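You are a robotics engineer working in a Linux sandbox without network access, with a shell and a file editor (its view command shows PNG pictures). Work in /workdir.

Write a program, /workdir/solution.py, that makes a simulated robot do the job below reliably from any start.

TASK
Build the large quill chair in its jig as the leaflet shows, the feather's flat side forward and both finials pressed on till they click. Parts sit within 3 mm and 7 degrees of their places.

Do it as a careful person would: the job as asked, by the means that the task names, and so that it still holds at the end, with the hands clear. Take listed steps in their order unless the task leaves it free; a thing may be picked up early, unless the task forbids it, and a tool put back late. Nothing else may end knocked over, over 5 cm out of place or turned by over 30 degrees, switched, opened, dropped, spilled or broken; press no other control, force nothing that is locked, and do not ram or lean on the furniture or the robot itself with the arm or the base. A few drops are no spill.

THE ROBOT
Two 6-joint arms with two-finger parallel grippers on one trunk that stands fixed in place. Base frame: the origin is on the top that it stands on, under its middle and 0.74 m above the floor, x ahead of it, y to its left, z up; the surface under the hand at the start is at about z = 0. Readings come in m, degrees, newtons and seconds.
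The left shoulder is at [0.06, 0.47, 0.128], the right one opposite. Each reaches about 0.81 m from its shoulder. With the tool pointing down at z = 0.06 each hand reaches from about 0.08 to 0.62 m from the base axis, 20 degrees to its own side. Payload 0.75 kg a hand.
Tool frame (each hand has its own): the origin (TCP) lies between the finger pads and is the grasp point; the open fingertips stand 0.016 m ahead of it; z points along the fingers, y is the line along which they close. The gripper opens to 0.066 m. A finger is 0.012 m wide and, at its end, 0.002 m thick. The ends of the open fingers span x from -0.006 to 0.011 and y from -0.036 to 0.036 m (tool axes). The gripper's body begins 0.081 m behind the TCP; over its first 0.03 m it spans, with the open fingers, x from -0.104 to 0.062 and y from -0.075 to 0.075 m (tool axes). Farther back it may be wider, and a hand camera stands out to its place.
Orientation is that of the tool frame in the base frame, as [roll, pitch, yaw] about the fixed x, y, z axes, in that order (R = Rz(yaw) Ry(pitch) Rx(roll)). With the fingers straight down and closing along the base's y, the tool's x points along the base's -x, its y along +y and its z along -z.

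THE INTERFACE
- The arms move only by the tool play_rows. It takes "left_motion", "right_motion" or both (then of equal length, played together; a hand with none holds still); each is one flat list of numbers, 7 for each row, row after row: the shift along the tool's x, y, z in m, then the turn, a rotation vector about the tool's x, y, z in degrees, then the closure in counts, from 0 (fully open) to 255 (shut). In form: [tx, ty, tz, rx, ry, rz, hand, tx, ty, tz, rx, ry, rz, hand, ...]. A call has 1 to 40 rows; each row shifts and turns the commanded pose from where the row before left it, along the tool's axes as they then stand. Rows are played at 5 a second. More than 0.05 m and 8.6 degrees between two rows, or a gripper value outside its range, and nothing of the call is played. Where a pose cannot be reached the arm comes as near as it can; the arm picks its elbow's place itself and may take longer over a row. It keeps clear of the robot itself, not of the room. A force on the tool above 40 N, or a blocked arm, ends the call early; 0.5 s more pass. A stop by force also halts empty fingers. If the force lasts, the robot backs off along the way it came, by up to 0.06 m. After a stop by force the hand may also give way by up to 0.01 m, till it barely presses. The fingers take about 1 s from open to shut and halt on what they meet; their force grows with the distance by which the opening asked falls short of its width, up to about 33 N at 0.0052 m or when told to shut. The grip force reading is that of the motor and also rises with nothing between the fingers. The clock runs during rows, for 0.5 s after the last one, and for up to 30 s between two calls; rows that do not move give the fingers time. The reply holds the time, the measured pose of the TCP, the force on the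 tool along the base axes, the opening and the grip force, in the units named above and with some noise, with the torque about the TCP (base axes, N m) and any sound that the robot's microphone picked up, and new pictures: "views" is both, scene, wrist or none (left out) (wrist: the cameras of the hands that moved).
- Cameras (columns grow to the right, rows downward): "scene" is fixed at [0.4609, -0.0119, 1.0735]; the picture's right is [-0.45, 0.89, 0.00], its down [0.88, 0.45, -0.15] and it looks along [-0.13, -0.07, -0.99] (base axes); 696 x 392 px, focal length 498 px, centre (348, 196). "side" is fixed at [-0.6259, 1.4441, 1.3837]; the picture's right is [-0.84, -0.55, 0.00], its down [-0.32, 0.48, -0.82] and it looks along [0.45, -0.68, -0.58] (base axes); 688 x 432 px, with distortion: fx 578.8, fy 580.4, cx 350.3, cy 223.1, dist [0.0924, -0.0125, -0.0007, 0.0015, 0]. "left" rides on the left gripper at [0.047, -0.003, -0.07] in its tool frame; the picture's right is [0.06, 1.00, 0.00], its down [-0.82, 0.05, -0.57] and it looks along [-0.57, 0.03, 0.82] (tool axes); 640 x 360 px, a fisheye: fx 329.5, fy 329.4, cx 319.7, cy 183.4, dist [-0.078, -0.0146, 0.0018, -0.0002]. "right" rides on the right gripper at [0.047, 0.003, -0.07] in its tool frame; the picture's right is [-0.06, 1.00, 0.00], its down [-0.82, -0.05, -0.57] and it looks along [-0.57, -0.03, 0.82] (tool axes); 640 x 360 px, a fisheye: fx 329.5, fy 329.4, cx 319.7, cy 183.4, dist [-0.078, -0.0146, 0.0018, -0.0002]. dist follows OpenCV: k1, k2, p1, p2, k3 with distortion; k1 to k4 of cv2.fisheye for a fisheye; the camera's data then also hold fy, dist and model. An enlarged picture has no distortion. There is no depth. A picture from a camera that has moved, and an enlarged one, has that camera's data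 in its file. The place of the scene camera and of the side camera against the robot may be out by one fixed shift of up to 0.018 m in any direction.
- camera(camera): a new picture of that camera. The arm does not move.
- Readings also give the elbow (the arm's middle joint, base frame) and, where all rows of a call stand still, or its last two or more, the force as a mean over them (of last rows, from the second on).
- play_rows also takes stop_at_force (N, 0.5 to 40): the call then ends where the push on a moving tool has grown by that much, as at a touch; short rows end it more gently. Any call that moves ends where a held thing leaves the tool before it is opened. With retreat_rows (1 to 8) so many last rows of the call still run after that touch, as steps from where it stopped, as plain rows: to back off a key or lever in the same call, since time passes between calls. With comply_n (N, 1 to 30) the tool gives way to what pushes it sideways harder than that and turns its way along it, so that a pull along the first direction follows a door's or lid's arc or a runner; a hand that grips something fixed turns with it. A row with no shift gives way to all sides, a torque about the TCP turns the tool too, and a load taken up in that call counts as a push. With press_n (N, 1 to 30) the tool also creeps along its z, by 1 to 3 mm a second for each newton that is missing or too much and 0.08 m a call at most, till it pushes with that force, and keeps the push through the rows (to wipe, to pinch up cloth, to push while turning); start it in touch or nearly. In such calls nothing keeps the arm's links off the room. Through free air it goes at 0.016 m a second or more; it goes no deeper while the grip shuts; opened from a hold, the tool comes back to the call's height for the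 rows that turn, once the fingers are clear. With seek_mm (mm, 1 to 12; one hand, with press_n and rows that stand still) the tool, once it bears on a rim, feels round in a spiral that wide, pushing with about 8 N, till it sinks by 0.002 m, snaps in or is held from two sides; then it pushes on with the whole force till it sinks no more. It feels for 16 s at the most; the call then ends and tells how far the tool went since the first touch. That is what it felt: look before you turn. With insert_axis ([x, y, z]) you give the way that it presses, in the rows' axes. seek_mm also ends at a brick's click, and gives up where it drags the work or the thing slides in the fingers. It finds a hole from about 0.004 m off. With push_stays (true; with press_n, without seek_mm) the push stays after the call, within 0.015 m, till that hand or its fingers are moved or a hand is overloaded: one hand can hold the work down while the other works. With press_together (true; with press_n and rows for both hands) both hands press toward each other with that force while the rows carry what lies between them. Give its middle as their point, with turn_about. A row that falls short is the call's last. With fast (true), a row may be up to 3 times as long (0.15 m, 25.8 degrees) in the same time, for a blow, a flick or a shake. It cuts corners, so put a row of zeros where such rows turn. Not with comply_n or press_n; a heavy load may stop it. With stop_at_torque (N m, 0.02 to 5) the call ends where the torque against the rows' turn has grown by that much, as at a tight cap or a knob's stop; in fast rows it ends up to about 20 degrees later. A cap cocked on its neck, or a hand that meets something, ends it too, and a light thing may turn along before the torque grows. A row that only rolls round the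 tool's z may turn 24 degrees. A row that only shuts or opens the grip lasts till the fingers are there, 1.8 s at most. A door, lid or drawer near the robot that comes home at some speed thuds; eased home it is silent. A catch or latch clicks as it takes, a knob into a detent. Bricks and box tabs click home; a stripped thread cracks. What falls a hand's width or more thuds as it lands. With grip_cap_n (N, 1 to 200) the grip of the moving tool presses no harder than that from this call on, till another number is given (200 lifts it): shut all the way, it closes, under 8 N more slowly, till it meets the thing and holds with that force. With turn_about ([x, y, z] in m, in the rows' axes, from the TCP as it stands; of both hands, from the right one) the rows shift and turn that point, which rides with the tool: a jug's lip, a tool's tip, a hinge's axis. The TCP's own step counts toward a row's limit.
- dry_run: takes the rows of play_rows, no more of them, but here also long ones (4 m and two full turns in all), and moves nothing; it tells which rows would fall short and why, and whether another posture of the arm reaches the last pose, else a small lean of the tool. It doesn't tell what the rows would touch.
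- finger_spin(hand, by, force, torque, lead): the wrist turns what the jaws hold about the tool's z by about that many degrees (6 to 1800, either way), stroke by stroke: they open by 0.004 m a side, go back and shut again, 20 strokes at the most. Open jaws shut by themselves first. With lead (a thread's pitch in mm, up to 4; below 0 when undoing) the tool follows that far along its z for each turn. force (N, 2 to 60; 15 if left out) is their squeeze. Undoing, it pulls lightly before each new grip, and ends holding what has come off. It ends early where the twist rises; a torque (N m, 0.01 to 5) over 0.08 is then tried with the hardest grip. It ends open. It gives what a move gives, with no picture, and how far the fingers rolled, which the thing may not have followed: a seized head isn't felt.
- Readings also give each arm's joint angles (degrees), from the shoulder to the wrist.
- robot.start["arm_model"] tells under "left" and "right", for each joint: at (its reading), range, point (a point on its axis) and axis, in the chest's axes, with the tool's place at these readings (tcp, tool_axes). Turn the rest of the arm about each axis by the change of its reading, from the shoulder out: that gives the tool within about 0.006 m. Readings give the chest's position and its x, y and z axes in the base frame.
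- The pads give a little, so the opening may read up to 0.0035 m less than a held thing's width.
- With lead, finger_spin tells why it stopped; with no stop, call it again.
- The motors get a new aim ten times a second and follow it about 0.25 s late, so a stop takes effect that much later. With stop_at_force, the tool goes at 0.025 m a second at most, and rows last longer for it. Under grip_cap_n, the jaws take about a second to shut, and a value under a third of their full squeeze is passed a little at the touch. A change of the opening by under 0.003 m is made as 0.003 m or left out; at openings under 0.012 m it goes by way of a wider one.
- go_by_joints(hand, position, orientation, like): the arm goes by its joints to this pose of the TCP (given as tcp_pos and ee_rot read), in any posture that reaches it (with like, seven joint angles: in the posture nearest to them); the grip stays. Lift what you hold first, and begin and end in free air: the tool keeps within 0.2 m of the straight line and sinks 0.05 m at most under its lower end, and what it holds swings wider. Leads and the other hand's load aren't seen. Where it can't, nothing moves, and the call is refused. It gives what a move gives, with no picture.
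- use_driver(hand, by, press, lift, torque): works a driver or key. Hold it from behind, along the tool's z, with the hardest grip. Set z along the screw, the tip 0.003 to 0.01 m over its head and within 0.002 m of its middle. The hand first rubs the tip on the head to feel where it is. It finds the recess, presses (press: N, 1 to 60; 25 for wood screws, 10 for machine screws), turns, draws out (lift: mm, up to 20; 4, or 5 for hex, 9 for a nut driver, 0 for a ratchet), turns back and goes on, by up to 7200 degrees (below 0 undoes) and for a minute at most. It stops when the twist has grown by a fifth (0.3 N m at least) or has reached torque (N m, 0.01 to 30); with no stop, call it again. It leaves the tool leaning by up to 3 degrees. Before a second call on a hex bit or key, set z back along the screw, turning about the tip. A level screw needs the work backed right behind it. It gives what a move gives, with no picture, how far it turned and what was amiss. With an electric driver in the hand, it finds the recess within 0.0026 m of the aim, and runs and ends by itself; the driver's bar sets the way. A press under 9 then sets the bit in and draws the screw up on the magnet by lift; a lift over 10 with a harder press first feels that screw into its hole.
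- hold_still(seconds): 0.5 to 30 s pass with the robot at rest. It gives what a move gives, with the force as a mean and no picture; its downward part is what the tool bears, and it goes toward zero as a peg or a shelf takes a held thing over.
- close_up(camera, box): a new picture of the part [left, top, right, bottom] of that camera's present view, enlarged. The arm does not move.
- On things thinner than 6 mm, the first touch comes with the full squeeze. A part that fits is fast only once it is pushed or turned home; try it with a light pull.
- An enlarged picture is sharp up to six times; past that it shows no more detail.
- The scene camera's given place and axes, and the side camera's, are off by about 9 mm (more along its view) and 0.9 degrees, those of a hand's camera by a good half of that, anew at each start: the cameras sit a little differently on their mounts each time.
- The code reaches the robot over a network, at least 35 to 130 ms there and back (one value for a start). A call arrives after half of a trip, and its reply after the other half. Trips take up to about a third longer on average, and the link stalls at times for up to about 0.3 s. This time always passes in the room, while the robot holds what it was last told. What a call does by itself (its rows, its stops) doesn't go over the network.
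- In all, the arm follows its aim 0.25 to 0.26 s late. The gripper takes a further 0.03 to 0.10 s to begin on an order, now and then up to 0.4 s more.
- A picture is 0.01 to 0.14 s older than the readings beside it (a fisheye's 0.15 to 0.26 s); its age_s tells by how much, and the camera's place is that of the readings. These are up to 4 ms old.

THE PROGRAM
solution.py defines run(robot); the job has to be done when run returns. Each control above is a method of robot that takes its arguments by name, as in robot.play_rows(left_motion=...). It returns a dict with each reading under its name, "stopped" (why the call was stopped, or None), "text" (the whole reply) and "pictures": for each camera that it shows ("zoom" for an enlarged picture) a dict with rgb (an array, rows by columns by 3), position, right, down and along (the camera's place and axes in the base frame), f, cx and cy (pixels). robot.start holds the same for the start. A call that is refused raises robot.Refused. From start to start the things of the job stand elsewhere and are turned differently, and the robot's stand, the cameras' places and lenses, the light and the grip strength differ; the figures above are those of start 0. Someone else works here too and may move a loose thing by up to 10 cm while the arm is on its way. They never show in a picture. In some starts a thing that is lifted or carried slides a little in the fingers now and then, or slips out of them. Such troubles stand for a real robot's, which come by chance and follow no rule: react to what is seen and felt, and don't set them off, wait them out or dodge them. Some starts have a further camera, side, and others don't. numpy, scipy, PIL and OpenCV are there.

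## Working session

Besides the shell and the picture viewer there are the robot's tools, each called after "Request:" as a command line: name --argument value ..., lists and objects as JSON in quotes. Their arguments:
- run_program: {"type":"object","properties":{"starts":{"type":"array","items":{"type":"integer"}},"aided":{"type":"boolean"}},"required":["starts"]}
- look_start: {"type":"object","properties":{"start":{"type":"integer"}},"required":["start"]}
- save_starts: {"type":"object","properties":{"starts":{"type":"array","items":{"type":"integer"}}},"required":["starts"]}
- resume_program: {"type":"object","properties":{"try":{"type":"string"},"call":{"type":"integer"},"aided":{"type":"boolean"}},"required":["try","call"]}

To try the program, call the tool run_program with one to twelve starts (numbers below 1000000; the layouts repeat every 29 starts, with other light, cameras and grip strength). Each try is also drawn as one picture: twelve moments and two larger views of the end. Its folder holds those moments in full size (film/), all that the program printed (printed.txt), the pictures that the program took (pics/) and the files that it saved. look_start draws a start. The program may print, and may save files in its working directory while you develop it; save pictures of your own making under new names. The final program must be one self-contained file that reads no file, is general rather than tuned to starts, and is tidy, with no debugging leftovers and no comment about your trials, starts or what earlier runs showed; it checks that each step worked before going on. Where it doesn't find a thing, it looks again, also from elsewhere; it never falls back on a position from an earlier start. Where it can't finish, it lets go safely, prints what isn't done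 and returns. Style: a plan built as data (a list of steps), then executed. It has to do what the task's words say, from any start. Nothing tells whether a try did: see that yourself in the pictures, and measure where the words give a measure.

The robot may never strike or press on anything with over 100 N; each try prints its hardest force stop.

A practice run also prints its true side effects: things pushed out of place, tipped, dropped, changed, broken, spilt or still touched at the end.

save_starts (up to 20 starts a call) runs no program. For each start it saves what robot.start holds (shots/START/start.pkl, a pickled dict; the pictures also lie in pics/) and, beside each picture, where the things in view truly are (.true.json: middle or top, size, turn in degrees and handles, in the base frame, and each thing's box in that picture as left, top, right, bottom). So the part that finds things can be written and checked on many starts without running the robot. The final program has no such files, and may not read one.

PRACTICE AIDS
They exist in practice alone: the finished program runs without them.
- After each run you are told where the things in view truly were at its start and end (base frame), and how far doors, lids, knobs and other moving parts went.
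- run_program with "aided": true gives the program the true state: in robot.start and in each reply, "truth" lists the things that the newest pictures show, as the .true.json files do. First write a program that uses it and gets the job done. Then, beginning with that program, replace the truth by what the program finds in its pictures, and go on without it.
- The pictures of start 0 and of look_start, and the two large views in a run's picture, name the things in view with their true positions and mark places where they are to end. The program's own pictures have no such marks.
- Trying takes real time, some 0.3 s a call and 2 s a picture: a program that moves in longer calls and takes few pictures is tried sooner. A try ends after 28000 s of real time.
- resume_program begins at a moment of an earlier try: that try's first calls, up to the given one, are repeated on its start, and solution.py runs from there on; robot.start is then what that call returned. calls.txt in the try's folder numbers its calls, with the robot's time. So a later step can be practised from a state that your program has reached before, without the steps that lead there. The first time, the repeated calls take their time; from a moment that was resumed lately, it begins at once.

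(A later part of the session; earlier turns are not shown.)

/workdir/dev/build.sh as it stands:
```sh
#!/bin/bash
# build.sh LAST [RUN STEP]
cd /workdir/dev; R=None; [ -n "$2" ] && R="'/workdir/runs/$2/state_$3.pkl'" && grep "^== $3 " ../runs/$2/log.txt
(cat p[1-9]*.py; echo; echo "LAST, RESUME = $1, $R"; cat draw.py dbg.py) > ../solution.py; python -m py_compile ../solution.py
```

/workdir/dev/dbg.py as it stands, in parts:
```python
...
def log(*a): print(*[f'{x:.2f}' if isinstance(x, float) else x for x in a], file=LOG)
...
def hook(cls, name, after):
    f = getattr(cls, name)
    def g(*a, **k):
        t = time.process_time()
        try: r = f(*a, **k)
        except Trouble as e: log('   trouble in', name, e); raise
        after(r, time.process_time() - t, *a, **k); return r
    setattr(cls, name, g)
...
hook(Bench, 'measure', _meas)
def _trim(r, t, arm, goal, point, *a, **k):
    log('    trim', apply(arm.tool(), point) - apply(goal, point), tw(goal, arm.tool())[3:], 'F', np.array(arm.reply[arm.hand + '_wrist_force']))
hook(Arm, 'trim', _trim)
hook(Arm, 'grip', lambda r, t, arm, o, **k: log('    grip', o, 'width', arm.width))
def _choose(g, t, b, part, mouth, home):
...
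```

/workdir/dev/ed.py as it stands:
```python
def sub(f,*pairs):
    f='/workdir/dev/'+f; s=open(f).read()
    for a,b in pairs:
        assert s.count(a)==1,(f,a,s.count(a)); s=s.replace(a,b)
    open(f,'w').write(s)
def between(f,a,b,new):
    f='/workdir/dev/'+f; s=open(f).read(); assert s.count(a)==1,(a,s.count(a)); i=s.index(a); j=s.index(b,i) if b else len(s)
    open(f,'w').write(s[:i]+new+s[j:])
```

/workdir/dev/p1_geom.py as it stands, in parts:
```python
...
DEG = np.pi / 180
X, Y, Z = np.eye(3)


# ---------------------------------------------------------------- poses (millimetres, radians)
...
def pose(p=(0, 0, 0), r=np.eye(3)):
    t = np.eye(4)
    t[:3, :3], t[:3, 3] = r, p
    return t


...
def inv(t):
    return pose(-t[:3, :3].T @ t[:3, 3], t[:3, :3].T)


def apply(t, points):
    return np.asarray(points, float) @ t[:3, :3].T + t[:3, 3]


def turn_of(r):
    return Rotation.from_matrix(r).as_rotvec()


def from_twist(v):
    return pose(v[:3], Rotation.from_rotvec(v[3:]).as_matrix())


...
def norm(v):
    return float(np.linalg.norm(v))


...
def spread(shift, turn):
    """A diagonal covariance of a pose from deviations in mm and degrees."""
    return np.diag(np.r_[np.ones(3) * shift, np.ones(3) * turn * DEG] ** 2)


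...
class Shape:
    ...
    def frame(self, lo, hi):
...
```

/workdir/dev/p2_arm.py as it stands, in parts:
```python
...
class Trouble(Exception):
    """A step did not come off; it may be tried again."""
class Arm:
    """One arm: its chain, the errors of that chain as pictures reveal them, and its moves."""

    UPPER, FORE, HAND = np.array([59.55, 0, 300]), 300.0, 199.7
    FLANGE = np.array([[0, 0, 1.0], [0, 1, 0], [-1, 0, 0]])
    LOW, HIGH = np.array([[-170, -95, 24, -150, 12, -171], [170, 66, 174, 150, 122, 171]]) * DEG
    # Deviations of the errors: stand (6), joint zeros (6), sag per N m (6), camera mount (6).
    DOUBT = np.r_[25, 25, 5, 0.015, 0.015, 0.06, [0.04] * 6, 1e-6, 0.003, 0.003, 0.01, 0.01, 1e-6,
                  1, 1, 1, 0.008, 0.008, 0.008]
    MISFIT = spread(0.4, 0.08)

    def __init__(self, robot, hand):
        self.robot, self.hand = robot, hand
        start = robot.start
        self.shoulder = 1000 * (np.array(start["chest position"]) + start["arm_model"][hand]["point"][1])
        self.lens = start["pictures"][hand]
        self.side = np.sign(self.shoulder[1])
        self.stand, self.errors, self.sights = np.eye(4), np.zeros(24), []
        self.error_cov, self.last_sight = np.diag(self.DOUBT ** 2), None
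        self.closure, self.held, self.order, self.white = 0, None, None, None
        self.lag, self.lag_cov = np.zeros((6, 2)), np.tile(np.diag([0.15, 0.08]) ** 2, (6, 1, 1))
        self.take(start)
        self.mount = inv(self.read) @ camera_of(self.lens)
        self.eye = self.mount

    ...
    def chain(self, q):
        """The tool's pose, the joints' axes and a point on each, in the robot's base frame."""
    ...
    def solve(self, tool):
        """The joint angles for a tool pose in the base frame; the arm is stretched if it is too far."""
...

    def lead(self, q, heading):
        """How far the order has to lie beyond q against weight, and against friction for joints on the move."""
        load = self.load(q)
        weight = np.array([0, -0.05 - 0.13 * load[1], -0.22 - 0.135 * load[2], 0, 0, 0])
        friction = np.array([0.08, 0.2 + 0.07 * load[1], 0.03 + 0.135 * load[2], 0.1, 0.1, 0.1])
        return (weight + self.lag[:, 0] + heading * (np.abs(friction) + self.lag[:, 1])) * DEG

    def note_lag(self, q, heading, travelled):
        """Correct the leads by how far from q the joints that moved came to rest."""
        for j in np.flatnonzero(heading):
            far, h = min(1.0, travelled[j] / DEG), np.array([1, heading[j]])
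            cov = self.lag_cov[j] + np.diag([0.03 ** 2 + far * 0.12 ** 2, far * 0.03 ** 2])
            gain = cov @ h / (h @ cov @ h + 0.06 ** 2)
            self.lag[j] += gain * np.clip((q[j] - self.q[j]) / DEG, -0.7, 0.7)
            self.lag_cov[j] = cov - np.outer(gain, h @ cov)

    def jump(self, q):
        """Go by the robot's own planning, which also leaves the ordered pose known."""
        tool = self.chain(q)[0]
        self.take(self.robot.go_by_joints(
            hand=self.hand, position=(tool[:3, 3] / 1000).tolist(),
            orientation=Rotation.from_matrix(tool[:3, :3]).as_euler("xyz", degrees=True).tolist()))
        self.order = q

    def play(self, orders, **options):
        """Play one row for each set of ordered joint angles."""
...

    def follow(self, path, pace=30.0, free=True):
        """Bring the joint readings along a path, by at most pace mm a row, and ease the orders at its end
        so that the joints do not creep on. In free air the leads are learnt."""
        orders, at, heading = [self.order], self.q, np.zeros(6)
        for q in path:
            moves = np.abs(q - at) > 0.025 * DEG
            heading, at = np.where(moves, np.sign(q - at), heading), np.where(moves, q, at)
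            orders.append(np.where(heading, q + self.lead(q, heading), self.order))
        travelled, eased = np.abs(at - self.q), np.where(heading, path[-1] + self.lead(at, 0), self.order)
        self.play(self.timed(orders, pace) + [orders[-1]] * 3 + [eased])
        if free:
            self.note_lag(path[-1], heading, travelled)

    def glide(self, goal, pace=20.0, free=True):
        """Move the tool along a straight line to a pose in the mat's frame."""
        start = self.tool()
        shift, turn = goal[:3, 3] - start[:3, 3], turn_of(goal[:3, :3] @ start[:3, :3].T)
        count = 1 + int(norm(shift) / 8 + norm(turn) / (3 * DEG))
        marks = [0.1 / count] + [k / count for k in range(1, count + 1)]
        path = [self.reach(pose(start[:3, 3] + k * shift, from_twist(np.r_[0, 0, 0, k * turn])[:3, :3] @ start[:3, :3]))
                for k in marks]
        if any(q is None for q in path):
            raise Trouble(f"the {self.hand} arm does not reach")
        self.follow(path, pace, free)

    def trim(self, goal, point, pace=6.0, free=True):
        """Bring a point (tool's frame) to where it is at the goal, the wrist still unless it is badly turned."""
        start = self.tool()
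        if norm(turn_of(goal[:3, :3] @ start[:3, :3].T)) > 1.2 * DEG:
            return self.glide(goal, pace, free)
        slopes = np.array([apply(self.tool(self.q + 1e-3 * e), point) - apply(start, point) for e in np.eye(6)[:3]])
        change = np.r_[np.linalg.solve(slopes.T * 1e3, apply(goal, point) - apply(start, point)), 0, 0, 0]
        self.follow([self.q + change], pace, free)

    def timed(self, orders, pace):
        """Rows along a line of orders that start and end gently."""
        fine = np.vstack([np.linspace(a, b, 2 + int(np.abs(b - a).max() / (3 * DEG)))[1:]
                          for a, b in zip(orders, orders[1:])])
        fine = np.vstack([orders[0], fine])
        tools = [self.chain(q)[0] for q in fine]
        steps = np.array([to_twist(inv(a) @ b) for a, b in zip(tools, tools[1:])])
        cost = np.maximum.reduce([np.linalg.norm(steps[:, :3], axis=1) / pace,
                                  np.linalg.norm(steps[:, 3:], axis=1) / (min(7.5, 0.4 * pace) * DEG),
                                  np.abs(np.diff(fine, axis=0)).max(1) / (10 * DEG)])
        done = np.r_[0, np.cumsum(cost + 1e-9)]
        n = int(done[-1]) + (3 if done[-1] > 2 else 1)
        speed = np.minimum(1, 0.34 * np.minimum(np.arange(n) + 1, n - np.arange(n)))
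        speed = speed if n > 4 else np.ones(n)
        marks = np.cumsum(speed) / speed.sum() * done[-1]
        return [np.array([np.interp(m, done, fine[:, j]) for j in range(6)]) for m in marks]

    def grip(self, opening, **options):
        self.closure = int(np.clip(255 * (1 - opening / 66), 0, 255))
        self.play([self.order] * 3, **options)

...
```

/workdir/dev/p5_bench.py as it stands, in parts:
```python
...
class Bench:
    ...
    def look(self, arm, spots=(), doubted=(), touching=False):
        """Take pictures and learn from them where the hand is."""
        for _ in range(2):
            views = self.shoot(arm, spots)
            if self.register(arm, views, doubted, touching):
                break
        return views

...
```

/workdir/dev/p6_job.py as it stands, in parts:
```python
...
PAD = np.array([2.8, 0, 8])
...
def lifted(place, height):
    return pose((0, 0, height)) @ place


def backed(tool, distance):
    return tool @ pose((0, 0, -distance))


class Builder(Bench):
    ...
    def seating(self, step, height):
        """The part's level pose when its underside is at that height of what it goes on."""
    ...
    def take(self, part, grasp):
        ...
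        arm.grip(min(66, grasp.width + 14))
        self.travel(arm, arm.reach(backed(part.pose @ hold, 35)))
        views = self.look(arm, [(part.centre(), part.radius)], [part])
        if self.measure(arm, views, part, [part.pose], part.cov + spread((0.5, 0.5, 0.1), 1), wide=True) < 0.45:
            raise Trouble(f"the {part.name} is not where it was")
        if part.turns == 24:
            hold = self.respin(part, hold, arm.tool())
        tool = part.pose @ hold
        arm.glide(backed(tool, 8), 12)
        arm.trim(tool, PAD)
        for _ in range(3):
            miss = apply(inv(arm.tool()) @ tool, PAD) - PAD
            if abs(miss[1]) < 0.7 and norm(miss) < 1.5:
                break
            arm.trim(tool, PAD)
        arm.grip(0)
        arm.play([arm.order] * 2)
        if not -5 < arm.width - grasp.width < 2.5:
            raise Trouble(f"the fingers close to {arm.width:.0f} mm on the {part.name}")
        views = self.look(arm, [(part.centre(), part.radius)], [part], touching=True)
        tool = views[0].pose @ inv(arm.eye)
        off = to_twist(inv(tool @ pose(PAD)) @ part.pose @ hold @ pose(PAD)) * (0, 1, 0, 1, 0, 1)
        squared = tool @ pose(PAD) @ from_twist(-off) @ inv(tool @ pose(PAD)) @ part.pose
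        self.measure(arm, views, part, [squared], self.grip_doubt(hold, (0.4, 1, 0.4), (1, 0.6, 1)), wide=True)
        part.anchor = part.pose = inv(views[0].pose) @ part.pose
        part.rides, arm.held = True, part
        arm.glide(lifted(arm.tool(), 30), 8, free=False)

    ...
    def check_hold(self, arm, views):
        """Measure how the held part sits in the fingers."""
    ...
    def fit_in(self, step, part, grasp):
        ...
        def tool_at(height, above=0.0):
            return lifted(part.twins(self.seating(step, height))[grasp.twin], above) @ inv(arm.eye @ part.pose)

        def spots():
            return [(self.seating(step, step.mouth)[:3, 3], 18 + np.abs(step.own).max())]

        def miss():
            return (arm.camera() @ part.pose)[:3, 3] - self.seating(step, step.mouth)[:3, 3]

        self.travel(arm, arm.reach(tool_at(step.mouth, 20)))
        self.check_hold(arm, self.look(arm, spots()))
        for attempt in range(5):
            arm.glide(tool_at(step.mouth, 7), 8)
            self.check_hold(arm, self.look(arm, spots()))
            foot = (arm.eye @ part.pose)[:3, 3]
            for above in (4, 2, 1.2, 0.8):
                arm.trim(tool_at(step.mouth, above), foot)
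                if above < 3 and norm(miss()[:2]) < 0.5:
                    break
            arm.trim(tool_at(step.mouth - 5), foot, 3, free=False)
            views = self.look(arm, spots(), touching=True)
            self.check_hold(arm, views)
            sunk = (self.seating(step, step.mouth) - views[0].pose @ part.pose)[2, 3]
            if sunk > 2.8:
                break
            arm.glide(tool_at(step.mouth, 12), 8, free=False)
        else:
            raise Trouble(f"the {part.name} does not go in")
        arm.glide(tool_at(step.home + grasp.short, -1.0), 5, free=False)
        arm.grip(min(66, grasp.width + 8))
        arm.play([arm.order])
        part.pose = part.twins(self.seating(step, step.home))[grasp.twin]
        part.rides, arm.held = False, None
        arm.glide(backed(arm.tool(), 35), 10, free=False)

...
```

```bash
cd /workdir/dev; python - <<'E'
from ed import *
between('p2_arm.py','    def lead(self','    def jump(self','''    def lead(self, q, heading):
        """How far the order has to lie beyond q against weight, and against friction for joints on the move."""
        load = self.load(q)
        weight = np.array([0, -0.25 - 0.093 * load[1], -0.16 * load[2], 0, -0.1, 0])
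        friction = np.array([0.15, 0.55 + 0.043 * load[1], 0.13 * load[2], 0.15, 0.23, 0.18])
        return (weight + self.lag[:, 0] + heading * np.abs(friction + self.lag[:, 1])) * DEG

    def note_lag(self, q, heading, travelled):
        """Correct the leads by how far from q the joints that moved came to rest."""
        for j in np.flatnonzero(heading):
            far, h = min(1.0, travelled[j] / (10 * DEG)), np.array([1, heading[j]])
            cov = self.lag_cov[j] + np.diag([0.02 ** 2 + far * 0.06 ** 2, far * 0.02 ** 2])
            gain = cov @ h / (h @ cov @ h + 0.17 ** 2)
            self.lag[j] += gain * np.clip((q[j] - self.q[j]) / DEG, -0.7, 0.7)
            self.lag_cov[j] = cov - np.outer(gain, h @ cov)

    def rates(self, q):
        """How the joints change with a shift of the tool along each of the base's axes."""
        tool, axes, pivots = self.chain(q)
        return np.linalg.inv(np.vstack([np.cross(axes, tool[:3, 3] - pivots).T, axes.T]))[:, :3]

''')
between('p2_arm.py','    def follow(self','    def timed(self','''    def follow(self, path, pace=30.0, free=True):
        """Bring the joint readings along a path, by at most pace mm a row, and end with the joints
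        on the verge of lowering the tool. In free air the leads are learnt."""
        orders, at, heading = [self.order], self.q, np.zeros(6)
        for q in path:
            moves = np.abs(q - at) > 0.025 * DEG
            heading, at = np.where(moves, np.sign(q - at), heading), np.where(moves, q, at)
            orders.append(np.where(heading, q + self.lead(q, heading), self.order))
        travelled, sinking = np.abs(at - self.q), np.clip(-self.rates(at)[:, 2] / (0.02 * DEG), -1, 1)
        poised = [at + self.lead(at, sinking)] * 2
        self.play(self.timed(orders, pace) + [orders[-1]] * 2 + poised)
        if free:
            self.note_lag(path[-1], heading, travelled)
        scatter = RANDOM.normal(size=(2, 400, 6)) * DEG
        self.bands = np.array([self.lead(at, s) + 0.18 * scatter[0] + s * self.FRICTION_DOUBT * scatter[1] for s in (1, -1)])

    def glide(self, *goals, pace=20.0, free=True):
        """Move the tool along straight lines through poses in the mat's frame."""
        path = []
        for start, goal in zip((self.tool(),) + goals, goals):
            shift, turn = goal[:3, 3] - start[:3, 3], turn_of(goal[:3, :3] @ start[:3, :3].T)
            count = 1 + int(norm(shift) / 8 + norm(turn) / (3 * DEG))
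            for k in np.r_[0.1, 1:count + 1] / count:
                path.append(self.reach(pose(start[:3, 3] + k * shift, from_twist(np.r_[0, 0, 0, k * turn])[:3, :3] @ start[:3, :3])))
        if any(q is None for q in path):
            raise Trouble(f"the {self.hand} arm does not reach")
        self.follow(path, pace, free)

    def nudge(self, shift, point, turn):
        """Move a point (tool's frame) by one row without a turn, which the joints follow most faithfully.
        The row is chosen against samples of the bands in which friction holds each joint still."""
        tool, axes, pivots = self.chain(self.q)
        r = self.tool()[:3, :3] @ tool[:3, :3].T
        moves = np.hstack([np.cross(axes, apply(tool, point) - pivots) @ r.T, axes @ r.T])
        rates = self.rates(self.order)
        weights = np.r_[1, 1, 0.3, np.full(3, 0.4 / DEG)]

        def rest(orders, bands):
            return np.clip(self.q, orders - bands[0], orders - bands[1])

        best = r.T @ shift
        for reach in (1, 0.4, 0.15, 0.06):
            tries = best + np.vstack([np.zeros(3), RANDOM.normal(size=(500, 3)) * reach * (0.4, 0.8, 0.8)]) * DEG @ np.linalg.inv(rates[:3]).T
            miss = (rest((self.order + tries @ rates.T)[:, None], self.bands[:, :24]) - self.q) @ moves - np.r_[shift, turn]
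            cost = ((miss * weights) ** 2).sum(2) + 0.3 * np.minimum(miss[..., 2], 0) ** 2
            best = tries[(cost.mean(1) + 0.004 * ((tries - r.T @ shift) ** 2).sum(1)).argmin()]
        order = self.solve(pose(best) @ self.chain(self.order)[0])
        expected = rest(order, self.bands)
        self.play([order] * 2)
        likely = np.exp(-0.5 * ((expected - self.q) / self.JITTER) ** 2) + 1e-30
        for j in range(6):
            keep = RANDOM.choice(len(likely), len(likely), p=likely[:, j] / likely[:, j].sum())
            self.bands[:, :, j] = self.bands[:, keep, j]
        self.bands += RANDOM.normal(size=self.bands.shape[1:]) * 0.7 * self.JITTER
        self.bands += RANDOM.normal(size=self.bands.shape) * 0.3 * self.JITTER
        return best

    def lower(self, goal, point, stride=2.0):
        """Lower a point (tool's frame) to where it is at the goal, steering it by the readings; returns its miss."""
        for count in itertools.count():
            tool = self.tool()
            miss = apply(tool, point) - apply(goal, point)
            aside = norm(miss[:2])
            if miss[2] < (0.7 if aside < 0.7 else -0.3) or count > 14:
                return miss
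            drop = min(miss[2], max(stride, 0.4 * miss[2])) / (1 + (3 * aside / max(miss[2], 1)) ** 2) ** 0.5
            self.nudge(np.r_[-miss[:2], -max(drop, 0.3)], point, turn_of(goal[:3, :3] @ tool[:3, :3].T))

''')
sub('p2_arm.py',('''    MISFIT = spread(0.4, 0.08)
''','''    MISFIT = spread(0.4, 0.08)
    FRICTION_DOUBT, JITTER = np.array([0.03, 0.1, 0.1, 0.04, 0.06, 0.04]), np.array([0.05, 0.07, 0.12, 0.06, 0.1, 0.07]) * DEG
'''),('self.closure, self.held, self.order, self.white = 0, None, None, None','self.closure, self.held, self.order, self.bands, self.white = 0, None, None, None, None'))
sub('p1_geom.py',('X, Y, Z = np.eye(3)\n','X, Y, Z = np.eye(3)\nRANDOM = np.random.default_rng(0)\n'))
between('p6_job.py','        arm.glide(backed(tool, 8), 12)','        arm.grip(0)','''        arm.glide(lifted(tool, 14), lifted(tool, 8), pace=12)
        arm.lower(lifted(tool, 0.5), PAD)
''')
sub('p6_job.py',('arm.glide(lifted(arm.tool(), 30), 8, free=False)','arm.glide(lifted(arm.tool(), 30), pace=8, free=False)'),('arm.glide(backed(arm.tool(), 35), 10, free=False)','arm.glide(backed(arm.tool(), 35), pace=10, free=False)'))
between('p6_job.py','        for attempt in range(5):','        arm.grip(min(66, grasp.width + 8))','''        for attempt in range(5):
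            arm.glide(tool_at(step.mouth, 16), tool_at(step.mouth, 10), pace=8)
            self.check_hold(arm, self.look(arm, spots()))
            foot = (arm.eye @ part.pose)[:3, 3]
            if norm(arm.lower(tool_at(step.mouth, 1.5), foot)[:2]) > 1:
                continue
            arm.nudge(-miss() - (0, 0, 5), foot, np.zeros(3))
            views = self.look(arm, spots(), touching=True)
            self.check_hold(arm, views)
            sunk = (self.seating(step, step.mouth) - views[0].pose @ part.pose)[2, 3]
            if sunk > 2.8:
                break
        else:
            raise Trouble(f"the {part.name} does not go in")
        for _ in range(6):
            arm.nudge(np.r_[-miss()[:2], -5], foot, np.zeros(3))
        self.check_hold(arm, self.look(arm, spots(), touching=True))
''')
between('dbg.py','def _trim(',"hook(Arm, 'grip'",'''_n = Arm.nudge
def nudge(arm, shift, point, turn):
    a = apply(arm.tool(), point); r = _n(arm, shift, point, turn); d = apply(arm.tool(), point) - a
    log('    nudge', shift, 'got', d, 'left', shift - d, 'row', r, 'turn', turn / DEG, 'q-o', np.round((arm.q - arm.order) / DEG, 2).tolist(), 'F', np.array(arm.reply[arm.hand + '_wrist_force'])); return r
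Arm.nudge = nudge
hook(Arm, 'lower', lambda r, t, *a, **k: log('    lower', r))
''')
E
./build.sh 3
```

```text
(no output)
```

Request:
run_program --starts '[0]'

```text
start 0: the program ran to its end; ended at 356 s after 254 calls; force stops 0; side effects: qc leg1 is still touched; picture: runs/021_start0/film.png
truly, at the start (base frame, m): swan quill leg middle [0.455, 0.22, 0.054], turned -90.0 degrees; swan quill leg middle [0.455, 0.172, 0.054], turned -90.0 degrees; swan quill leg middle [0.455, 0.124, 0.054], turned -90.0 degrees; swan quill leg middle [0.455, 0.076, 0.054], turned -90.0 degrees; quill stretcher frame middle [0.35, 0.085, 0.023], turned -90.0 degrees; maple seat frame middle [0.339, 0.265, 0.022], turned -117.0 degrees; long quill post middle [0.465, -0.236, 0.08], turned -90.0 degrees; long quill post middle [0.465, -0.348, 0.08], turned -90.0 degrees; maple back rail middle [0.38, -0.25, 0.023], turned -90.0 degrees; feather splat middle [0.465, -0.289, 0.055], turned -90.0 degrees; arched crest rail middle [0.33, -0.25, 0.028], turned -90.0 degrees; drop-in seat pad middle [0.46, -0.448, 0.019], turned 165.0 degrees; brass finial middle [0.341, -0.378, 0.017], turned -106.0 degrees; brass finial middle [0.332, -0.466, 0.017], turned 129.0 degrees; weighted chair jig middle [0.325, -0.08, 0.023], turned -90.0 degrees; chair job board middle [0.36, -0.08, 0.014], turned -90.0 degrees
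truly, at the end (base frame, m): swan quill leg middle [0.352, -0.112, 0.062], turned -119.0 degrees; swan quill leg middle [0.298, -0.113, 0.077], turned -120.0 degrees; swan quill leg middle [0.455, 0.124, 0.054], turned -90.0 degrees; swan quill leg middle [0.455, 0.076, 0.054], turned -90.0 degrees; quill stretcher frame middle [0.35, 0.085, 0.023], turned -90.0 degrees; maple seat frame middle [0.339, 0.265, 0.022], turned -117.0 degrees; long quill post middle [0.465, -0.236, 0.08], turned -90.0 degrees; long quill post middle [0.465, -0.348, 0.08], turned -90.0 degrees; maple back rail middle [0.38, -0.25, 0.023], turned -90.0 degrees; feather splat middle [0.465, -0.289, 0.055], turned -90.0 degrees; arched crest rail middle [0.33, -0.25, 0.028], turned -90.0 degrees; drop-in seat pad middle [0.46, -0.448, 0.019], turned 166.0 degrees; brass finial middle [0.341, -0.378, 0.017], turned -106.0 degrees; brass finial middle [0.332, -0.466, 0.017], turned 129.0 degrees; weighted chair jig middle [0.325, -0.08, 0.023], turned -90.0 degrees; chair job board middle [0.36, -0.08, 0.014], turned -90.0 degrees
, line 1686, in build
    return _build(b, step)
  File "solution.py", line 1566, in build
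    self.fit_in(step, part, grasp)
    ~~~~~~~~~~~^^^^^^^^^^^^^^^^^^^
  File "solution.py", line 1535, in fit_in
    raise Trouble(f"the {part.name} does not go in")
<run_path>.Trouble: the leg does not go in
```

```bash
cd /workdir; cat runs/021*/log.txt | cut -c1-200 | head -120
```

```text
== 0 rear right leg call 37 t 89 cpu 43
 choose left [ 0.  0. 49.] head -30 lean 25 q [-34.  11. 112.   5.  32. -10.] -> head -60 lean 25 q [-64.  49.  45.   3.  61.  -7.] short 0.00 0s
    grip 23 width 23.20
  look#42 l ok  695/838 d [-0.  -0.2 -0.1] 
   meas take leg 0.68/322 d [ 0.3  0.2 -0.   0.2 -0.1  0. ] at [ 95.4 300.   10.1] ax [-0.2 -0. ] yaw -30.0 v1
    nudge [ 0.3 -1.8 -1.9] got [ 0.4 -0.2 -2.9] left [-0.1 -1.6  1. ] row [ 0.2 -1.  -1. ] turn [-0.2 -0.4  0. ] q-o [0.28, 0.39, 0.23, -0.14, 0.45, 0.39] F [-2.2  2.5  2.9]
    nudge [-0.1 -1.6 -1.2] got [-1.  -1.8 -1.6] left [0.9 0.2 0.4] row [-0.5 -1.7 -1.2] turn [-0.4 -0.5 -0. ] q-o [0.23, 0.4, 0.28, -0.13, 0.49, 0.33] F [-3.3  2.6  3.8]
    nudge [ 0.9  0.2 -1. ] got [ 0.1 -0.1 -0.2] left [ 0.8  0.3 -0.8] row [2.1 1.6 1.8] turn [-0.4 -0.6 -0. ] q-o [-0.14, 0.47, 0.61, 0.11, 0.1, 0.08] F [-9.7  4.6 -0.3]
    nudge [ 0.8  0.3 -0.9] got [0.2 0.  0.1] left [ 0.6  0.3 -1. ] row [ 0.6  0.3 -0.2] turn [-0.5 -0.6  0.2] q-o [-0.2, 0.41, 0.63, 0.16, 0.15, -0.03] F [-8.9  5.  -0.9]
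    nudge [ 0.6  0.3 -1.2] got [ 0.3  0.2 -0. ] left [ 0.3  0.1 -1.1] row [-0.   0.4 -0.3] turn [-0.5 -0.6  0.2] q-o [-0.21, 0.41, 0.6, 0.18, 0.08, -0.05] F [-6.1  3.3 -0.8]
    nudge [ 0.3  0.1 -1.5] got [ 0.2 -0.1 -0.1] left [ 0.1  0.2 -1.4] row [ 0.   0.1 -1.5] turn [-0.5 -0.5  0.2] q-o [-0.22, 0.32, 0.43, 0.2, 0.34, -0.07] F [-2.8  0.9  3.3]
    nudge [ 0.1  0.2 -1.5] got [ 0.1  0.4 -0.6] left [ 0.  -0.2 -0.9] row [ 0.2 -0.5 -0.3] turn [-0.5 -0.5  0.2] q-o [-0.11, 0.3, 0.49, 0.09, 0.39, 0.12] F [-6.1  2.6  3.1]
    nudge [ 0.  -0.2 -0.9] got [ 0.1 -0.  -0.1] left [-0.1 -0.2 -0.8] row [ 0.  -0.2 -0. ] turn [-0.5 -0.6  0.2] q-o [-0.07, 0.3, 0.51, 0.07, 0.37, 0.17] F [-3.   1.6  2.3]
    nudge [-0.1 -0.2 -0.8] got [ 0.1 -0.  -0. ] left [-0.2 -0.2 -0.8] row [0.1 0.4 0.4] turn [-0.5 -0.6  0.2] q-o [-0.13, 0.37, 0.5, 0.11, 0.32, 0.09] F [-3.1  1.3  2.3]
    nudge [-0.2 -0.2 -0.8] got [0. 0. 0.] left [-0.2 -0.2 -0.8] row [ 0.2 -0.7  0.5] turn [-0.5 -0.6  0.2] q-o [-0.05, 0.33, 0.66, 0.05, 0.19, 0.2] F [-6.3  4.4 -0.1]
    nudge [-0.2 -0.2 -0.8] got [ 0.1 -0.1 -0. ] left [-0.3 -0.1 -0.8] row [-0.6  0.5 -0.3] turn [-0.5 -0.6  0.2] q-o [-0.07, 0.45, 0.43, 0.06, 0.31, 0.17] F [-2.7  1.2  0.9]
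    nudge [-0.3 -0.1 -0.7] got [ 0.1 -0.  -0. ] left [-0.4 -0.1 -0.7] row [0.  0.2 0.1] turn [-0.5 -0.6  0.2] q-o [-0.09, 0.49, 0.39, 0.08, 0.31, 0.13] F [-2.3  1.8  0.2]
    nudge [-0.4 -0.1 -0.6] got [0. 0. 0.] left [-0.4 -0.1 -0.6] row [ 0.1 -0.3  0.2] turn [-0.5 -0.6  0.2] q-o [-0.07, 0.47, 0.47, 0.06, 0.25, 0.18] F [-2.6  2.1 -0.4]
    nudge [-0.4 -0.1 -0.6] got [ 0.1 -0.  -0. ] left [-0.4 -0.1 -0.6] row [-0.4 -0.1  0.4] turn [-0.5 -0.6  0.2] q-o [-0.02, 0.57, 0.41, 0.02, 0.21, 0.26] F [-1.7  0.6  0.6]
    nudge [-0.4 -0.1 -0.6] got [-0. -0. -0.] left [-0.4 -0.1 -0.5] row [ 0.3 -0.5 -0.2] turn [-0.5 -0.6  0.2] q-o [0.05, 0.45, 0.53, -0.14, 0.19, 0.36] F [-4.9  2.2  0.4]
    lower [0.4 0.1 0.9]
    grip 0 width 7.60
  look#62 l ok T 632/669 d [-0.3 -0.2  0.7] 
   meas take leg 0.87/285 d [-0.1 -0.3 -0.  -0.3  0.3  0. ] at [ 95.1 299.9  10.1] ax [ 0.2 -0. ] yaw -29.8 v2
  look#66 l ok  705/767 d [-0.  -0.3  0.4] 
   meas check_hold leg 0.91/381 d [-0.1  0.1  0.1  0.2 -0.1  0. ] at [ -7.3 -34.4  56.8] ax [-0.3  0. ] yaw -60.1 v3
  look#69 l ok  612/673 d [-0.1 -1.   0.3] 
   meas check_hold leg 0.92/381 d [-0.1  0.1  0.1  0.2 -0.1  0. ] at [ -7.2 -33.7  41.8] ax [ 0.1 -0. ] yaw -59.9 v4
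    nudge [-1.   0.6 -1.5] got [ 0.1 -0.3  0.5] left [-1.1  0.8 -2. ] row [ 0.4 -0.2  1.3] turn [-0.1 -0.1  0. ] q-o [0.06, 2.25, 0.22, -0.06, -0.06, 0.04] F [  6.7 -13.6  -1.8]
    nudge [-1.1  0.8 -1.5] got [-0.9  1.7  0.2] left [-0.2 -0.9 -1.7] row [-0.9 -0.2  1.7] turn [-0.1 -0.1 -0. ] q-o [0.12, 2.19, 0.5, -0.03, 0.13, 0.05] F [-0.7  1.6 -6.5]
    nudge [-0.2 -0.9 -1.7] got [0.  0.1 0.5] left [-0.3 -1.  -2.2] row [ 0.2 -0.7 -2.4] turn [-0.5 -0.2 -0.1] q-o [0.14, 1.78, 0.74, -0.02, 0.2, 0.07] F [ 0.9 -1.6 -2.8]
    nudge [-0.3 -1.  -1.8] got [ 0.6 -1.4 -1.5] left [-0.8  0.5 -0.3] row [ 0.1 -0.  -1.2] turn [-0.4 -0.2 -0.1] q-o [0.16, 2.04, 0.36, -0.12, 0.11, 0.14] F [ 12.  -23.5   2.2]
    nudge [-0.8  0.5 -1.6] got [-0.2  0.2  0.2] left [-0.6  0.3 -1.8] row [-0.6  0.2  2.1] turn [-0.2 -0.1 -0. ] q-o [0.2, 2.05, 0.71, -0.15, -0.25, 0.19] F [ 4.8 -9.  -3.5]
    nudge [-0.6  0.3 -1.8] got [-0.2  0.2  1.9] left [-0.5  0.  -3.7] row [0.1 0.3 0.5] turn [-0.2 -0.1  0. ] q-o [0.16, 2.06, 0.43, -0.13, 0.02, 0.15] F [-0.3  2.1 -5.8]
    nudge [-0.5  0.  -2.3] got [ 0.  -0.1  0.4] left [-0.5  0.1 -2.7] row [-0.1 -0.1  0.4] turn [-0.2 -0.1 -0. ] q-o [0.18, 2.07, 0.41, -0.13, 0.03, 0.16] F [ 0.9  1.1 -4.3]
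    nudge [-0.5  0.1 -2.4] got [0.  0.  0.5] left [-0.5  0.1 -2.9] row [-0.1 -0.3 -0.1] turn [-0.2 -0.1 -0. ] q-o [0.2, 1.8, 0.83, -0.14, -0.22, 0.2] F [-0.5 -0.8 -4.9]
    nudge [-0.5  0.1 -2.6] got [ 0.  -0.1  0.4] left [-0.5  0.2 -3. ] row [-0.1  0.5  0.4] turn [-0.1 -0.1 -0. ] q-o [0.18, 2.02, 0.41, -0.13, -0.02, 0.17] F [  5.5 -11.8  -2.3]
    nudge [-0.5  0.2 -2.8] got [-0.  -0.  -0.1] left [-0.5  0.2 -2.7] row [-0.2 -0.2 -0. ] turn [-0.1 -0.1 -0. ] q-o [0.21, 1.99, 0.48, -0.14, -0.06, 0.2] F [  7.3 -15.1  -1.1]
    nudge [-0.5  0.2 -2.7] got [-0.1  0.   0.3] left [-0.4  0.2 -3. ] row [-0.2  0.   0.3] turn [-0.1 -0.1 -0. ] q-o [0.22, 2.02, 0.43, -0.14, -0.04, 0.21] F [  7.2 -14.2  -1.3]
    nudge [-0.4  0.2 -2.9] got [0.  0.  0.2] left [-0.4  0.2 -3.1] row [ 0.   0.1 -0.3] turn [-0.1 -0.1 -0. ] q-o [0.21, 2.05, 0.29, -0.14, 0.07, 0.2] F [  6.9 -14.6  -0.6]
    nudge [-0.4  0.2 -2.9] got [0.  0.  0.5] left [-0.5  0.2 -3.4] row [0.6 0.5 0. ] turn [-0.1 -0.1 -0. ] q-o [0.13, 1.97, 0.36, -0.09, -0.03, 0.11] F [  6.8 -13.8   0.8]
    nudge [-0.5  0.2 -3.1] got [-0.1  0.   0.2] left [-0.4  0.2 -3.3] row [-0.7 -0.6 -0.2] turn [ 0. -0. -0.] q-o [0.21, 1.87, 0.47, -0.13, -0.04, 0.2] F [  8.  -14.8  -0.9]
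    nudge [-0.4  0.2 -3.2] got [0.  0.  0.2] left [-0.4  0.2 -3.4] row [0.1 0.3 0.9] turn [ 0. -0. -0.] q-o [0.19, 1.95, 0.46, -0.12, -0.1, 0.18] F [  6.5 -13.8  -0.5]
    lower [ 0.4 -0.2  8.4]
    nudge [ -0.4   0.2 -14.9] got [ -0.5   0.4 -11.7] left [ 0.1 -0.1 -3.2] row [ -1.4  -1.1 -13.8] turn [0. 0. 0.] q-o [0.34, 1.97, 0.0, -0.16, 0.44, 0.24] F [ 11.4 -20.1   2.6]
  look#87 l ok T 571/621 d [-0.1 -0.9  0.4] 
   meas check_hold leg 0.88/344 d [-0.5  0.3  0.   0.3  0.7  0. ] at [ -8.2 -32.5  34.4] ax [ 0.3 -0.7] yaw -60.0 v5
  look#90 l ok  638/715 d [-0.4 -0.8  0.6] 
   meas check_hold leg 0.90/383 d [-0.2  0.3  0.1  0.4  0.1  0. ] at [ -9.4 -34.3  46.3] ax [-0.3  0.6] yaw -59.8 v6
    nudge [ 1.3  1.2 -3. ] got [-0.7  1.4 -2.7] left [ 2.  -0.2 -0.3] row [-0.1  1.   1.9] turn [ 0.5  0.3 -0.1] q-o [-0.18, 1.86, 0.47, 0.11, -0.11, -0.32] F [ 10.9 -21.6   2. ]
    nudge [ 2.  -0.2 -1.7] got [2.3 1.3 0.1] left [-0.3 -1.5 -1.8] row [ 2.7  0.2 -2.9] turn [ 0.2  0.2 -0.1] q-o [-0.17, 1.45, 0.65, 0.12, 0.11, -0.31] F [-3.1  5.5 -1.9]
    nudge [-0.3 -1.5 -1.9] got [ 0.9 -2.   2.5] left [-1.2  0.5 -4.4] row [-2.4 -3.4 -4.7] turn [ 0.2  0.2 -0.1] q-o [0.22, 0.82, 0.6, -0.14, 0.29, 0.16] F [-9.8 18.4 -2.2]
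    nudge [-1.2  0.5 -3.1] got [ 0.4 -0.7  0.3] left [-1.6  1.1 -3.4] row [-1.3  1.2  1.9] turn [ 0.7  0.4 -0.1] q-o [0.29, 1.56, -0.45, -0.16, 0.51, 0.23] F [ 3.7 -6.9  3.5]
    nudge [-1.6  1.1 -2.9] got [-1.9  0.6 -2.2] left [ 0.2  0.6 -0.8] row [-1.   0.4  2.4] turn [ 0.8  0.4 -0.1] q-o [0.22, 1.8, -0.09, -0.17, 0.21, 0.17] F [  8.9 -17.    2.3]
    nudge [ 0.2  0.6 -2.6] got [ 0.1  0.2 -2.6] left [0.2 0.4 0. ] row [ 0.8  0.3 -2.4] turn [ 0.5  0.3 -0.1] q-o [0.15, 1.72, 0.09, -0.13, 0.1, 0.1] F [ 10.  -16.    1.8]
    nudge [ 0.2  0.4 -1.9] got [0.  0.1 0.1] left [ 0.2  0.3 -2. ] row [0.2 0.5 0.8] turn [ 0.5  0.3 -0. ] q-o [0.12, 1.82, 0.05, -0.12, 0.04, 0.06] F [ 6.1 -9.2 -0.3]
    nudge [ 0.2  0.3 -1.9] got [-0.1 -0.   0. ] left [ 0.3  0.3 -1.9] row [ 0.4 -0.5 -0.7] turn [ 0.5  0.3 -0. ] q-o [0.09, 1.57, 0.38, -0.1, -0.04, 0.03] F [  7.7 -17.2   1.5]
    nudge [ 0.3  0.3 -1.9] got [-0.   0.1 -0. ] left [ 0.3  0.2 -1.9] row [ 1.2  0.6 -0. ] turn [ 0.5  0.3 -0. ] q-o [-0.04, 1.53, 0.45, -0.03, -0.07, -0.12] F [  7.7 -16.4   2. ]
    nudge [ 0.3  0.2 -1.9] got [0. 0. 0.] left [ 0.3  0.2 -1.9] row [-0.7  0.2  0.1] turn [ 0.5  0.3 -0. ] q-o [0.02, 1.72, 0.13, -0.06, 0.06, -0.06] F [  8.6 -15.    1.6]
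    nudge [ 0.3  0.2 -1.9] got [-0.   0.1 -0. ] left [ 0.3  0.1 -1.9] row [0.5 0.1 0. ] turn [ 0.5  0.3 -0. ] q-o [-0.03, 1.65, 0.26, -0.04, -0.0, -0.11] F [  7.3 -14.7   2.1]
    nudge [ 0.3  0.1 -2. ] got [-0.2  0.4 -1.5] left [ 0.4 -0.3 -0.5] row [-0.1 -0.2 -0.6] turn [ 0.5  0.3 -0. ] q-o [-0.0, 1.61, 0.48, -0.07, -0.08, -0.07] F [  9.  -17.4   3.2]
    nudge [ 0.4 -0.3 -1.7] got [-0.1 -0.  -0.9] left [ 0.6 -0.2 -0.8] row [ 0.1 -0.3 -1.1] turn [ 0.4  0.2 -0. ] q-o [-0.01, 1.51, 0.63, -0.06, -0.13, -0.08] F [ 2.1 -4.   0.1]
    nudge [ 0.6 -0.2 -1.2] got [ 0.6 -1.2  0. ] left [-0.1  1.  -1.2] row [ 0.5 -0.2 -1.7] turn [ 0.4  0.2 -0. ] q-o [-0.06, 1.42, 0.56, 0.05, -0.26, -0.25] F [  7.8 -13.6   3.7]
    nudge [-0.1  1.  -0.9] got [-0.2  0.4 -0.2] left [ 0.2  0.6 -0.7] row [-0.6  0.8  3.4] turn [ 0.7  0.4 -0.1] q-o [-0.04, 1.75, 0.6, 0.02, -0.54, -0.22] F [  7.3 -13.8   0.5]
    lower [-0.2 -0.6  1.6]
    nudge [ 0.2  0.6 -8.1] got [-0.2  2.2 -8. ] left [ 0.4 -1.7 -0.1] row [-0.5 -0.1 -8.2] turn [0. 0. 0.] q-o [0.08, 1.62, 0.71, 0.04, -0.21, -0.15] F [ 11.4 -21.3   1. ]
  look#108 l ok T 562/618 d [ 0.  -1.   0.3] 
   meas check_hold leg 0.88/337 d [-0.4  0.3  0.   0.4  0.5  0. ] at [ -8.4 -31.6  31.1] ax [-0.1  0.1] yaw -59.9 v7
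    nudge [ 0.4 -1.8 -5. ] got [ 0.1 -0.7 -3.8] left [ 0.3 -1.  -1.2] row [ 0.2 -1.3 -9.5] turn [0. 0. 0.] q-o [0.1, 1.17, 0.52, 0.06, 0.23, -0.13] F [ 3.6 -6.5  2.2]
    nudge [ 0.3 -1.  -5. ] got [ 0.5 -1.3 -2.3] left [-0.2  0.2 -2.7] row [-0.7 -0.6 -6.1] turn [0. 0. 0.] q-o [0.22, 1.09, 0.02, -0.09, 0.5, 0.06] F [ 3.8 -6.5  4.9]
    nudge [-0.2  0.2 -5. ] got [ 0.2  0.2 -3.6] left [-0.4  0.  -1.4] row [ 1.2  0.6 -3.7] turn [0. 0. 0.] q-o [0.07, 0.95, 0.29, 0.12, 0.28, -0.17] F [ 3.6 -7.6  3.7]
    nudge [-0.4  0.  -5. ] got [-0.1 -0.4 -3.4] left [-0.3  0.4 -1.6] row [-0.3  0.2 -4.4] turn [0. 0. 0.] q-o [0.11, 1.01, 0.03, -0.0, 0.38, -0.07] F [ 3.6 -6.9  5.5]
    nudge [-0.3  0.4 -5. ] got [ 0.9 -1.5 -0.2] left [-1.2  1.9 -4.8] row [-0.7  0.  -3.7] turn [0. 0. 0.] q-o [0.16, 0.83, -0.12, 0.09, 0.11, -0.13] F [  8.1 -14.1   8.8]
    nudge [-1.2  1.9 -5. ] got [ 0.1 -0.2 -0. ] left [-1.3  2.1 -5. ] row [-0.3  0.5 -1.8] turn [0. 0. 0.] q-o [0.16, 0.9, -0.57, 0.1, 0.39, -0.13] F [  7.1 -13.4   9. ]
  look#116 l ok T 545/598 d [ 0.1 -0.5  0.4] 
   meas check_hold leg 0.91/337 d [-3.7  0.4  0.4  0.5  4.   0. ] at [ -8.2 -32.   18.2] ax [ 1.  -1.7] yaw -60.1 v8
    grip 17 width 17.50
  look#121 l ok  1138/1280 d [ 0.  -0.7  0.1] 
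   meas check_fit leg 0.86/327 d [-0.1  0.   0.8  0.1 -0.5  0. ] at [ -8.  -32.1  18.7] ax [-0.4  0.4] yaw -59.9 v9
== 1 front right leg call 121 t 208 cpu 51
 choose left [ 0.  0. 49.] head -45 lean 20 q [-37.  18. 100.  -3.  42.   8.] -> head -75 lean 20 q [-68.  48.  46.  -2.  66.   6.] short 0.00 0s
    grip 23 width 22.70
  look#125 l ok  721/754 d [-0.1 -0.6  0.5] 
   meas take leg 0.76/316 d [ 0.  -0.1  0.  -0.1  0.   0. ] at [ 95.1 252.   10.1] ax [-0.1 -0.1] yaw -45.0 v10
    nudge [ 1.6  0.8 -2.7] got [ 0.6  1.  -1.7] left [ 1.1 -0.2 -1. ] row [ 3.4 -0.2  2.5] turn [0.1 0.2 0.4] q-o [-0.2, 0.23, 1.12, 0.02, -0.29, 0.1] F [-10.2   6.2  -0.6]
    nudge [ 1.1 -0.2 -2.3] got [ 1.1 -0.4 -1.9] left [ 0.   0.2 -0.4] row [-0.7 -0.4 -4.2] turn [-0.2 -0.2  0.4] q-o [-0.06, 0.3, 0.52, 0.02, 0.25, 0.18] F [-1.   1.8  3.3]
    nudge [ 0.   0.2 -2. ] got [ 0.1 -0.1 -0.2] left [-0.1  0.3 -1.8] row [ 1.1 -0.6  0. ] turn [-0.2 -0.2  0.4] q-o [-0.08, 0.14, 0.82, 0.01, 0.11, 0.18] F [-5.3  3.   1.3]
    nudge [-0.1  0.3 -1.9] got [-0.2  0.  -1.8] left [ 0.1  0.3 -0.2] row [ 0.3 -0.1 -0.7] turn [-0.2 -0.2  0.4] q-o [-0.11, 0.24, 0.85, 0.07, 0.18, 0.11] F [-6.4  4.1  2.1]
    nudge [ 0.1  0.3 -1.9] got [ 0.1  0.  -0. ] left [ 0.   0.3 -1.9] row [ 0.3 -0.2 -0.6] turn [-0.3 -0.4  0.4] q-o [-0.1, 0.14, 0.86, 0.08, 0.26, 0.11] F [-6.2  3.1  2.4]
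    nudge [ 0.   0.3 -1.9] got [ 0.2 -0.1 -0. ] left [-0.2  0.4 -1.9] row [-0.5  0.3  0.9] turn [-0.3 -0.4  0.4] q-o [-0.09, 0.32, 0.81, 0.02, 0.04, 0.17] F [-5.3  3.5  1.9]
    nudge [-0.2  0.4 -1.8] got [ 0.4 -0.3 -1.2] left [-0.6  0.8 -0.6] row [ 0.8 -0.4 -1.6] turn [-0.2 -0.3  0.4] q-o [-0.11, 0.22, 0.88, 0.04, 0.06, 0.14] F [-5.8  3.6  1.6]
    nudge [-0.6  0.8 -0.6] got [-0.1  0.   0. ] left [-0.5  0.7 -0.6] row [-0.9  0.9  3.5] turn [-0.2 -0.3  0.5] q-o [-0.16, 0.74, 0.77, 0.04, -0.25, 0.13] F [-2.1  1.1 -1.3]
    nudge [-0.5  0.7 -0.6] got [-0.8  0.8  0. ] left [ 0.4 -0.1 -0.6] row [-0.6  0.4  1.8] turn [-0.3 -0.4  0.4] q-o [-0.12, 0.97, 0.71, -0.06, -0.1, 0.24] F [-3.3  1.4 -2. ]
    nudge [ 0.4 -0.1 -1. ] got [ 0.1 -0.1  0.1] left [ 0.3  0.1 -1.1] row [ 0.5 -0.6 -1.9] turn [-0.4 -0.6  0.5] q-o [-0.09, 0.66, 0.8, -0.07, 0.02, 0.25] F [-3.2  2.2  0.3]
    nudge [ 0.3  0.1 -1.3] got [ 0.3 -0.1  0.1] left [-0.   0.2 -1.4] row [ 0.1  0.2 -0.6] turn [-0.4 -0.6  0.5] q-o [-0.11, 0.67, 0.65, -0.04, 0.17, 0.2] F [-3.5  0.6  0.8]
    nudge [-0.   0.2 -1.5] got [ 0. -0.  0.] left [-0.   0.2 -1.5] row [-0.6  0.1  1.1] turn [-0.4 -0.6  0.5] q-o [-0.1, 0.84, 0.62, -0.02, 0.01, 0.12] F [-0.1 -0.7  0.5]
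    nudge [-0.   0.2 -1.5] got [0.1 0.  0.1] left [-0.1  0.2 -1.6] row [-0.2  0.1  0.4] turn [-0.4 -0.6  0.4] q-o [-0.09, 0.91, 0.57, -0.03, -0.01, 0.14] F [-1.7  0.2 -1.3]
    nudge [-0.1  0.2 -1.5] got [-0.  -0.   0.1] left [-0.1  0.2 -1.6] row [ 0.1 -0.1 -0.3] turn [-0.4 -0.6  0.4] q-o [-0.08, 0.82, 0.67, -0.06, -0.11, 0.17] F [-1.1  0.9 -1.6]
    nudge [-0.1  0.2 -1.6] got [ 0.1  0.  -0. ] left [-0.2  0.2 -1.6] row [-0.2  0.5 -0.2] turn [-0.3 -0.5  0.4] q-o [-0.11, 0.89, 0.51, -0.03, -0.03, 0.11] F [ 1.3 -1.5 -0.4]
    lower [ 0.2 -0.2  1.7]
    grip 0 width 7.60
  look#145 l ok T 466/484 d [ 0.  -0.6  0.2] 
   meas take leg 0.78/275 d [-0.2  0.3  0.   0.4  0.1  0. ] at [ 95.1 252.2  10.1] ax [-0.2 -0.3] yaw -44.9 v11
  look#149 l ok  630/701 d [-0.1 -1.2  0. ] 
   meas check_hold leg 0.89/347 d [-0.1 -0.2  0.2 -0.3 -0.1  0. ] at [-63.  -31.6  57.8] ax [0.3 0.2] yaw -74.9 v12
  look#152 l ok  498/557 d [-0.3 -0.9  0.7] 
   meas check_hold leg 0.88/348 d [-0.1 -0.3  0.1 -0.3 -0.1  0. ] at [-63.9 -32.9  41.2] ax [ 0.2 -0.3] yaw -75.0 v13
    nudge [ 1.2 -0.1 -1.3] got [ 0.3 -0.7  0.9] left [ 0.9  0.6 -2.2] row [ 0.9 -0.8 -3.6] turn [-0.3 -0.1 -0.1] q-o [-0.15, 1.63, 0.66, 0.02, 0.07, -0.24] F [  5.2 -12.6   2.1]
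    nudge [ 0.9  0.6 -1.6] got [ 0.1  0.6 -1.1] left [ 0.8 -0.  -0.5] row [0.3 0.9 1.6] turn [-0.1 -0.1 -0. ] q-o [-0.19, 1.82, 0.8, 0.03, -0.17, -0.26] F [ 10.1 -23.1   1.8]
    nudge [ 0.8 -0.  -1.6] got [ 0.4 -0.6 -0.1] left [ 0.4  0.6 -1.5] row [ 0.9 -0.5 -2. ] turn [-0.2 -0.1  0. ] q-o [-0.23, 1.51, 1.07, 0.02, -0.33, -0.28] F [  5.9 -13.1   1.5]
    nudge [ 0.4  0.6 -1.6] got [-0.2  0.4 -0.9] left [ 0.6  0.2 -0.7] row [0.2 1.1 0.8] turn [-0.1 -0.1  0. ] q-o [-0.3, 1.82, 0.8, 0.06, -0.27, -0.36] F [  9.5 -23.1   3.1]
    nudge [ 0.6  0.2 -1.5] got [0.1 0.1 0.2] left [ 0.5  0.1 -1.7] row [-0.5 -0.3 -0.8] turn [-0.1 -0.1  0. ] q-o [-0.22, 1.77, 0.7, 0.04, -0.12, -0.3] F [ 3.2 -9.1 -0.9]
    nudge [ 0.5  0.1 -1.7] got [0.1 0.  0.3] left [ 0.4  0.1 -2. ] row [ 0.5 -0.1 -0.1] turn [-0.2 -0.1  0. ] q-o [-0.25, 1.67, 0.8, 0.05, -0.13, -0.33] F [ 3.  -8.6 -1.1]
    nudge [ 0.4  0.1 -1.8] got [-0.1  0.2  0.4] left [ 0.5 -0.1 -2.2] row [-0.7 -0.2 -0. ] turn [-0.2 -0.1  0. ] q-o [-0.18, 1.61, 0.83, 0.03, -0.09, -0.26] F [ 2.8 -8.5 -1.4]
    nudge [ 0.5 -0.1 -1.8] got [1.8 0.2 1.5] left [-1.3 -0.3 -3.3] row [ 1.5  0.3 -0.5] turn [-0.2 -0.1  0. ] q-o [-0.17, 1.55, 0.58, 0.06, 0.11, -0.37] F [-5.1  9.3 -5.3]
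    nudge [-1.3 -0.3 -1.5] got [ 0.  -0.2  0.3] left [-1.3 -0.1 -1.8] row [-3.4 -1.1  1.6] turn [-0.1 -0.1 -0.1] q-o [0.2, 1.57, 0.81, -0.11, -0.2, 0.05] F [-1.6  1.9 -2.9]
    nudge [-1.3 -0.1 -1.5] got [-1.2  0.1 -0.1] left [-0.1 -0.2 -1.4] row [-0.8  0.2  0.9] turn [ 0.  -0.  -0.1] q-o [0.15, 1.68, 0.77, -0.08, -0.18, -0.0] F [  6.2 -11.7  -1.5]
    nudge [-0.1 -0.2 -2. ] got [0.  0.  0.3] left [-0.1 -0.2 -2.3] row [ 1.  0. -1.] turn [-0.1 -0.1 -0.1] q-o [0.06, 1.56, 0.76, -0.04, -0.05, -0.11] F [ 1.8 -1.6 -2. ]
    nudge [-0.1 -0.2 -2. ] got [-0.1  0.2 -0.7] left [-0.  -0.4 -1.3] row [0.2 0.3 0.3] turn [-0.1 -0.1 -0.1] q-o [0.03, 1.54, 1.0, -0.04, -0.28, -0.12] F [  9.2 -21.7   2.5]
    nudge [-0.  -0.4 -1.9] got [ 0.2 -0.4  0.2] left [-0.2 -0.  -2.1] row [ 0.3 -0.2 -1.4] turn [-0.1 -0.1 -0.1] q-o [0.02, 1.45, 0.87, -0.04, -0.16, -0.15] F [  7.3 -15.    2.3]
```

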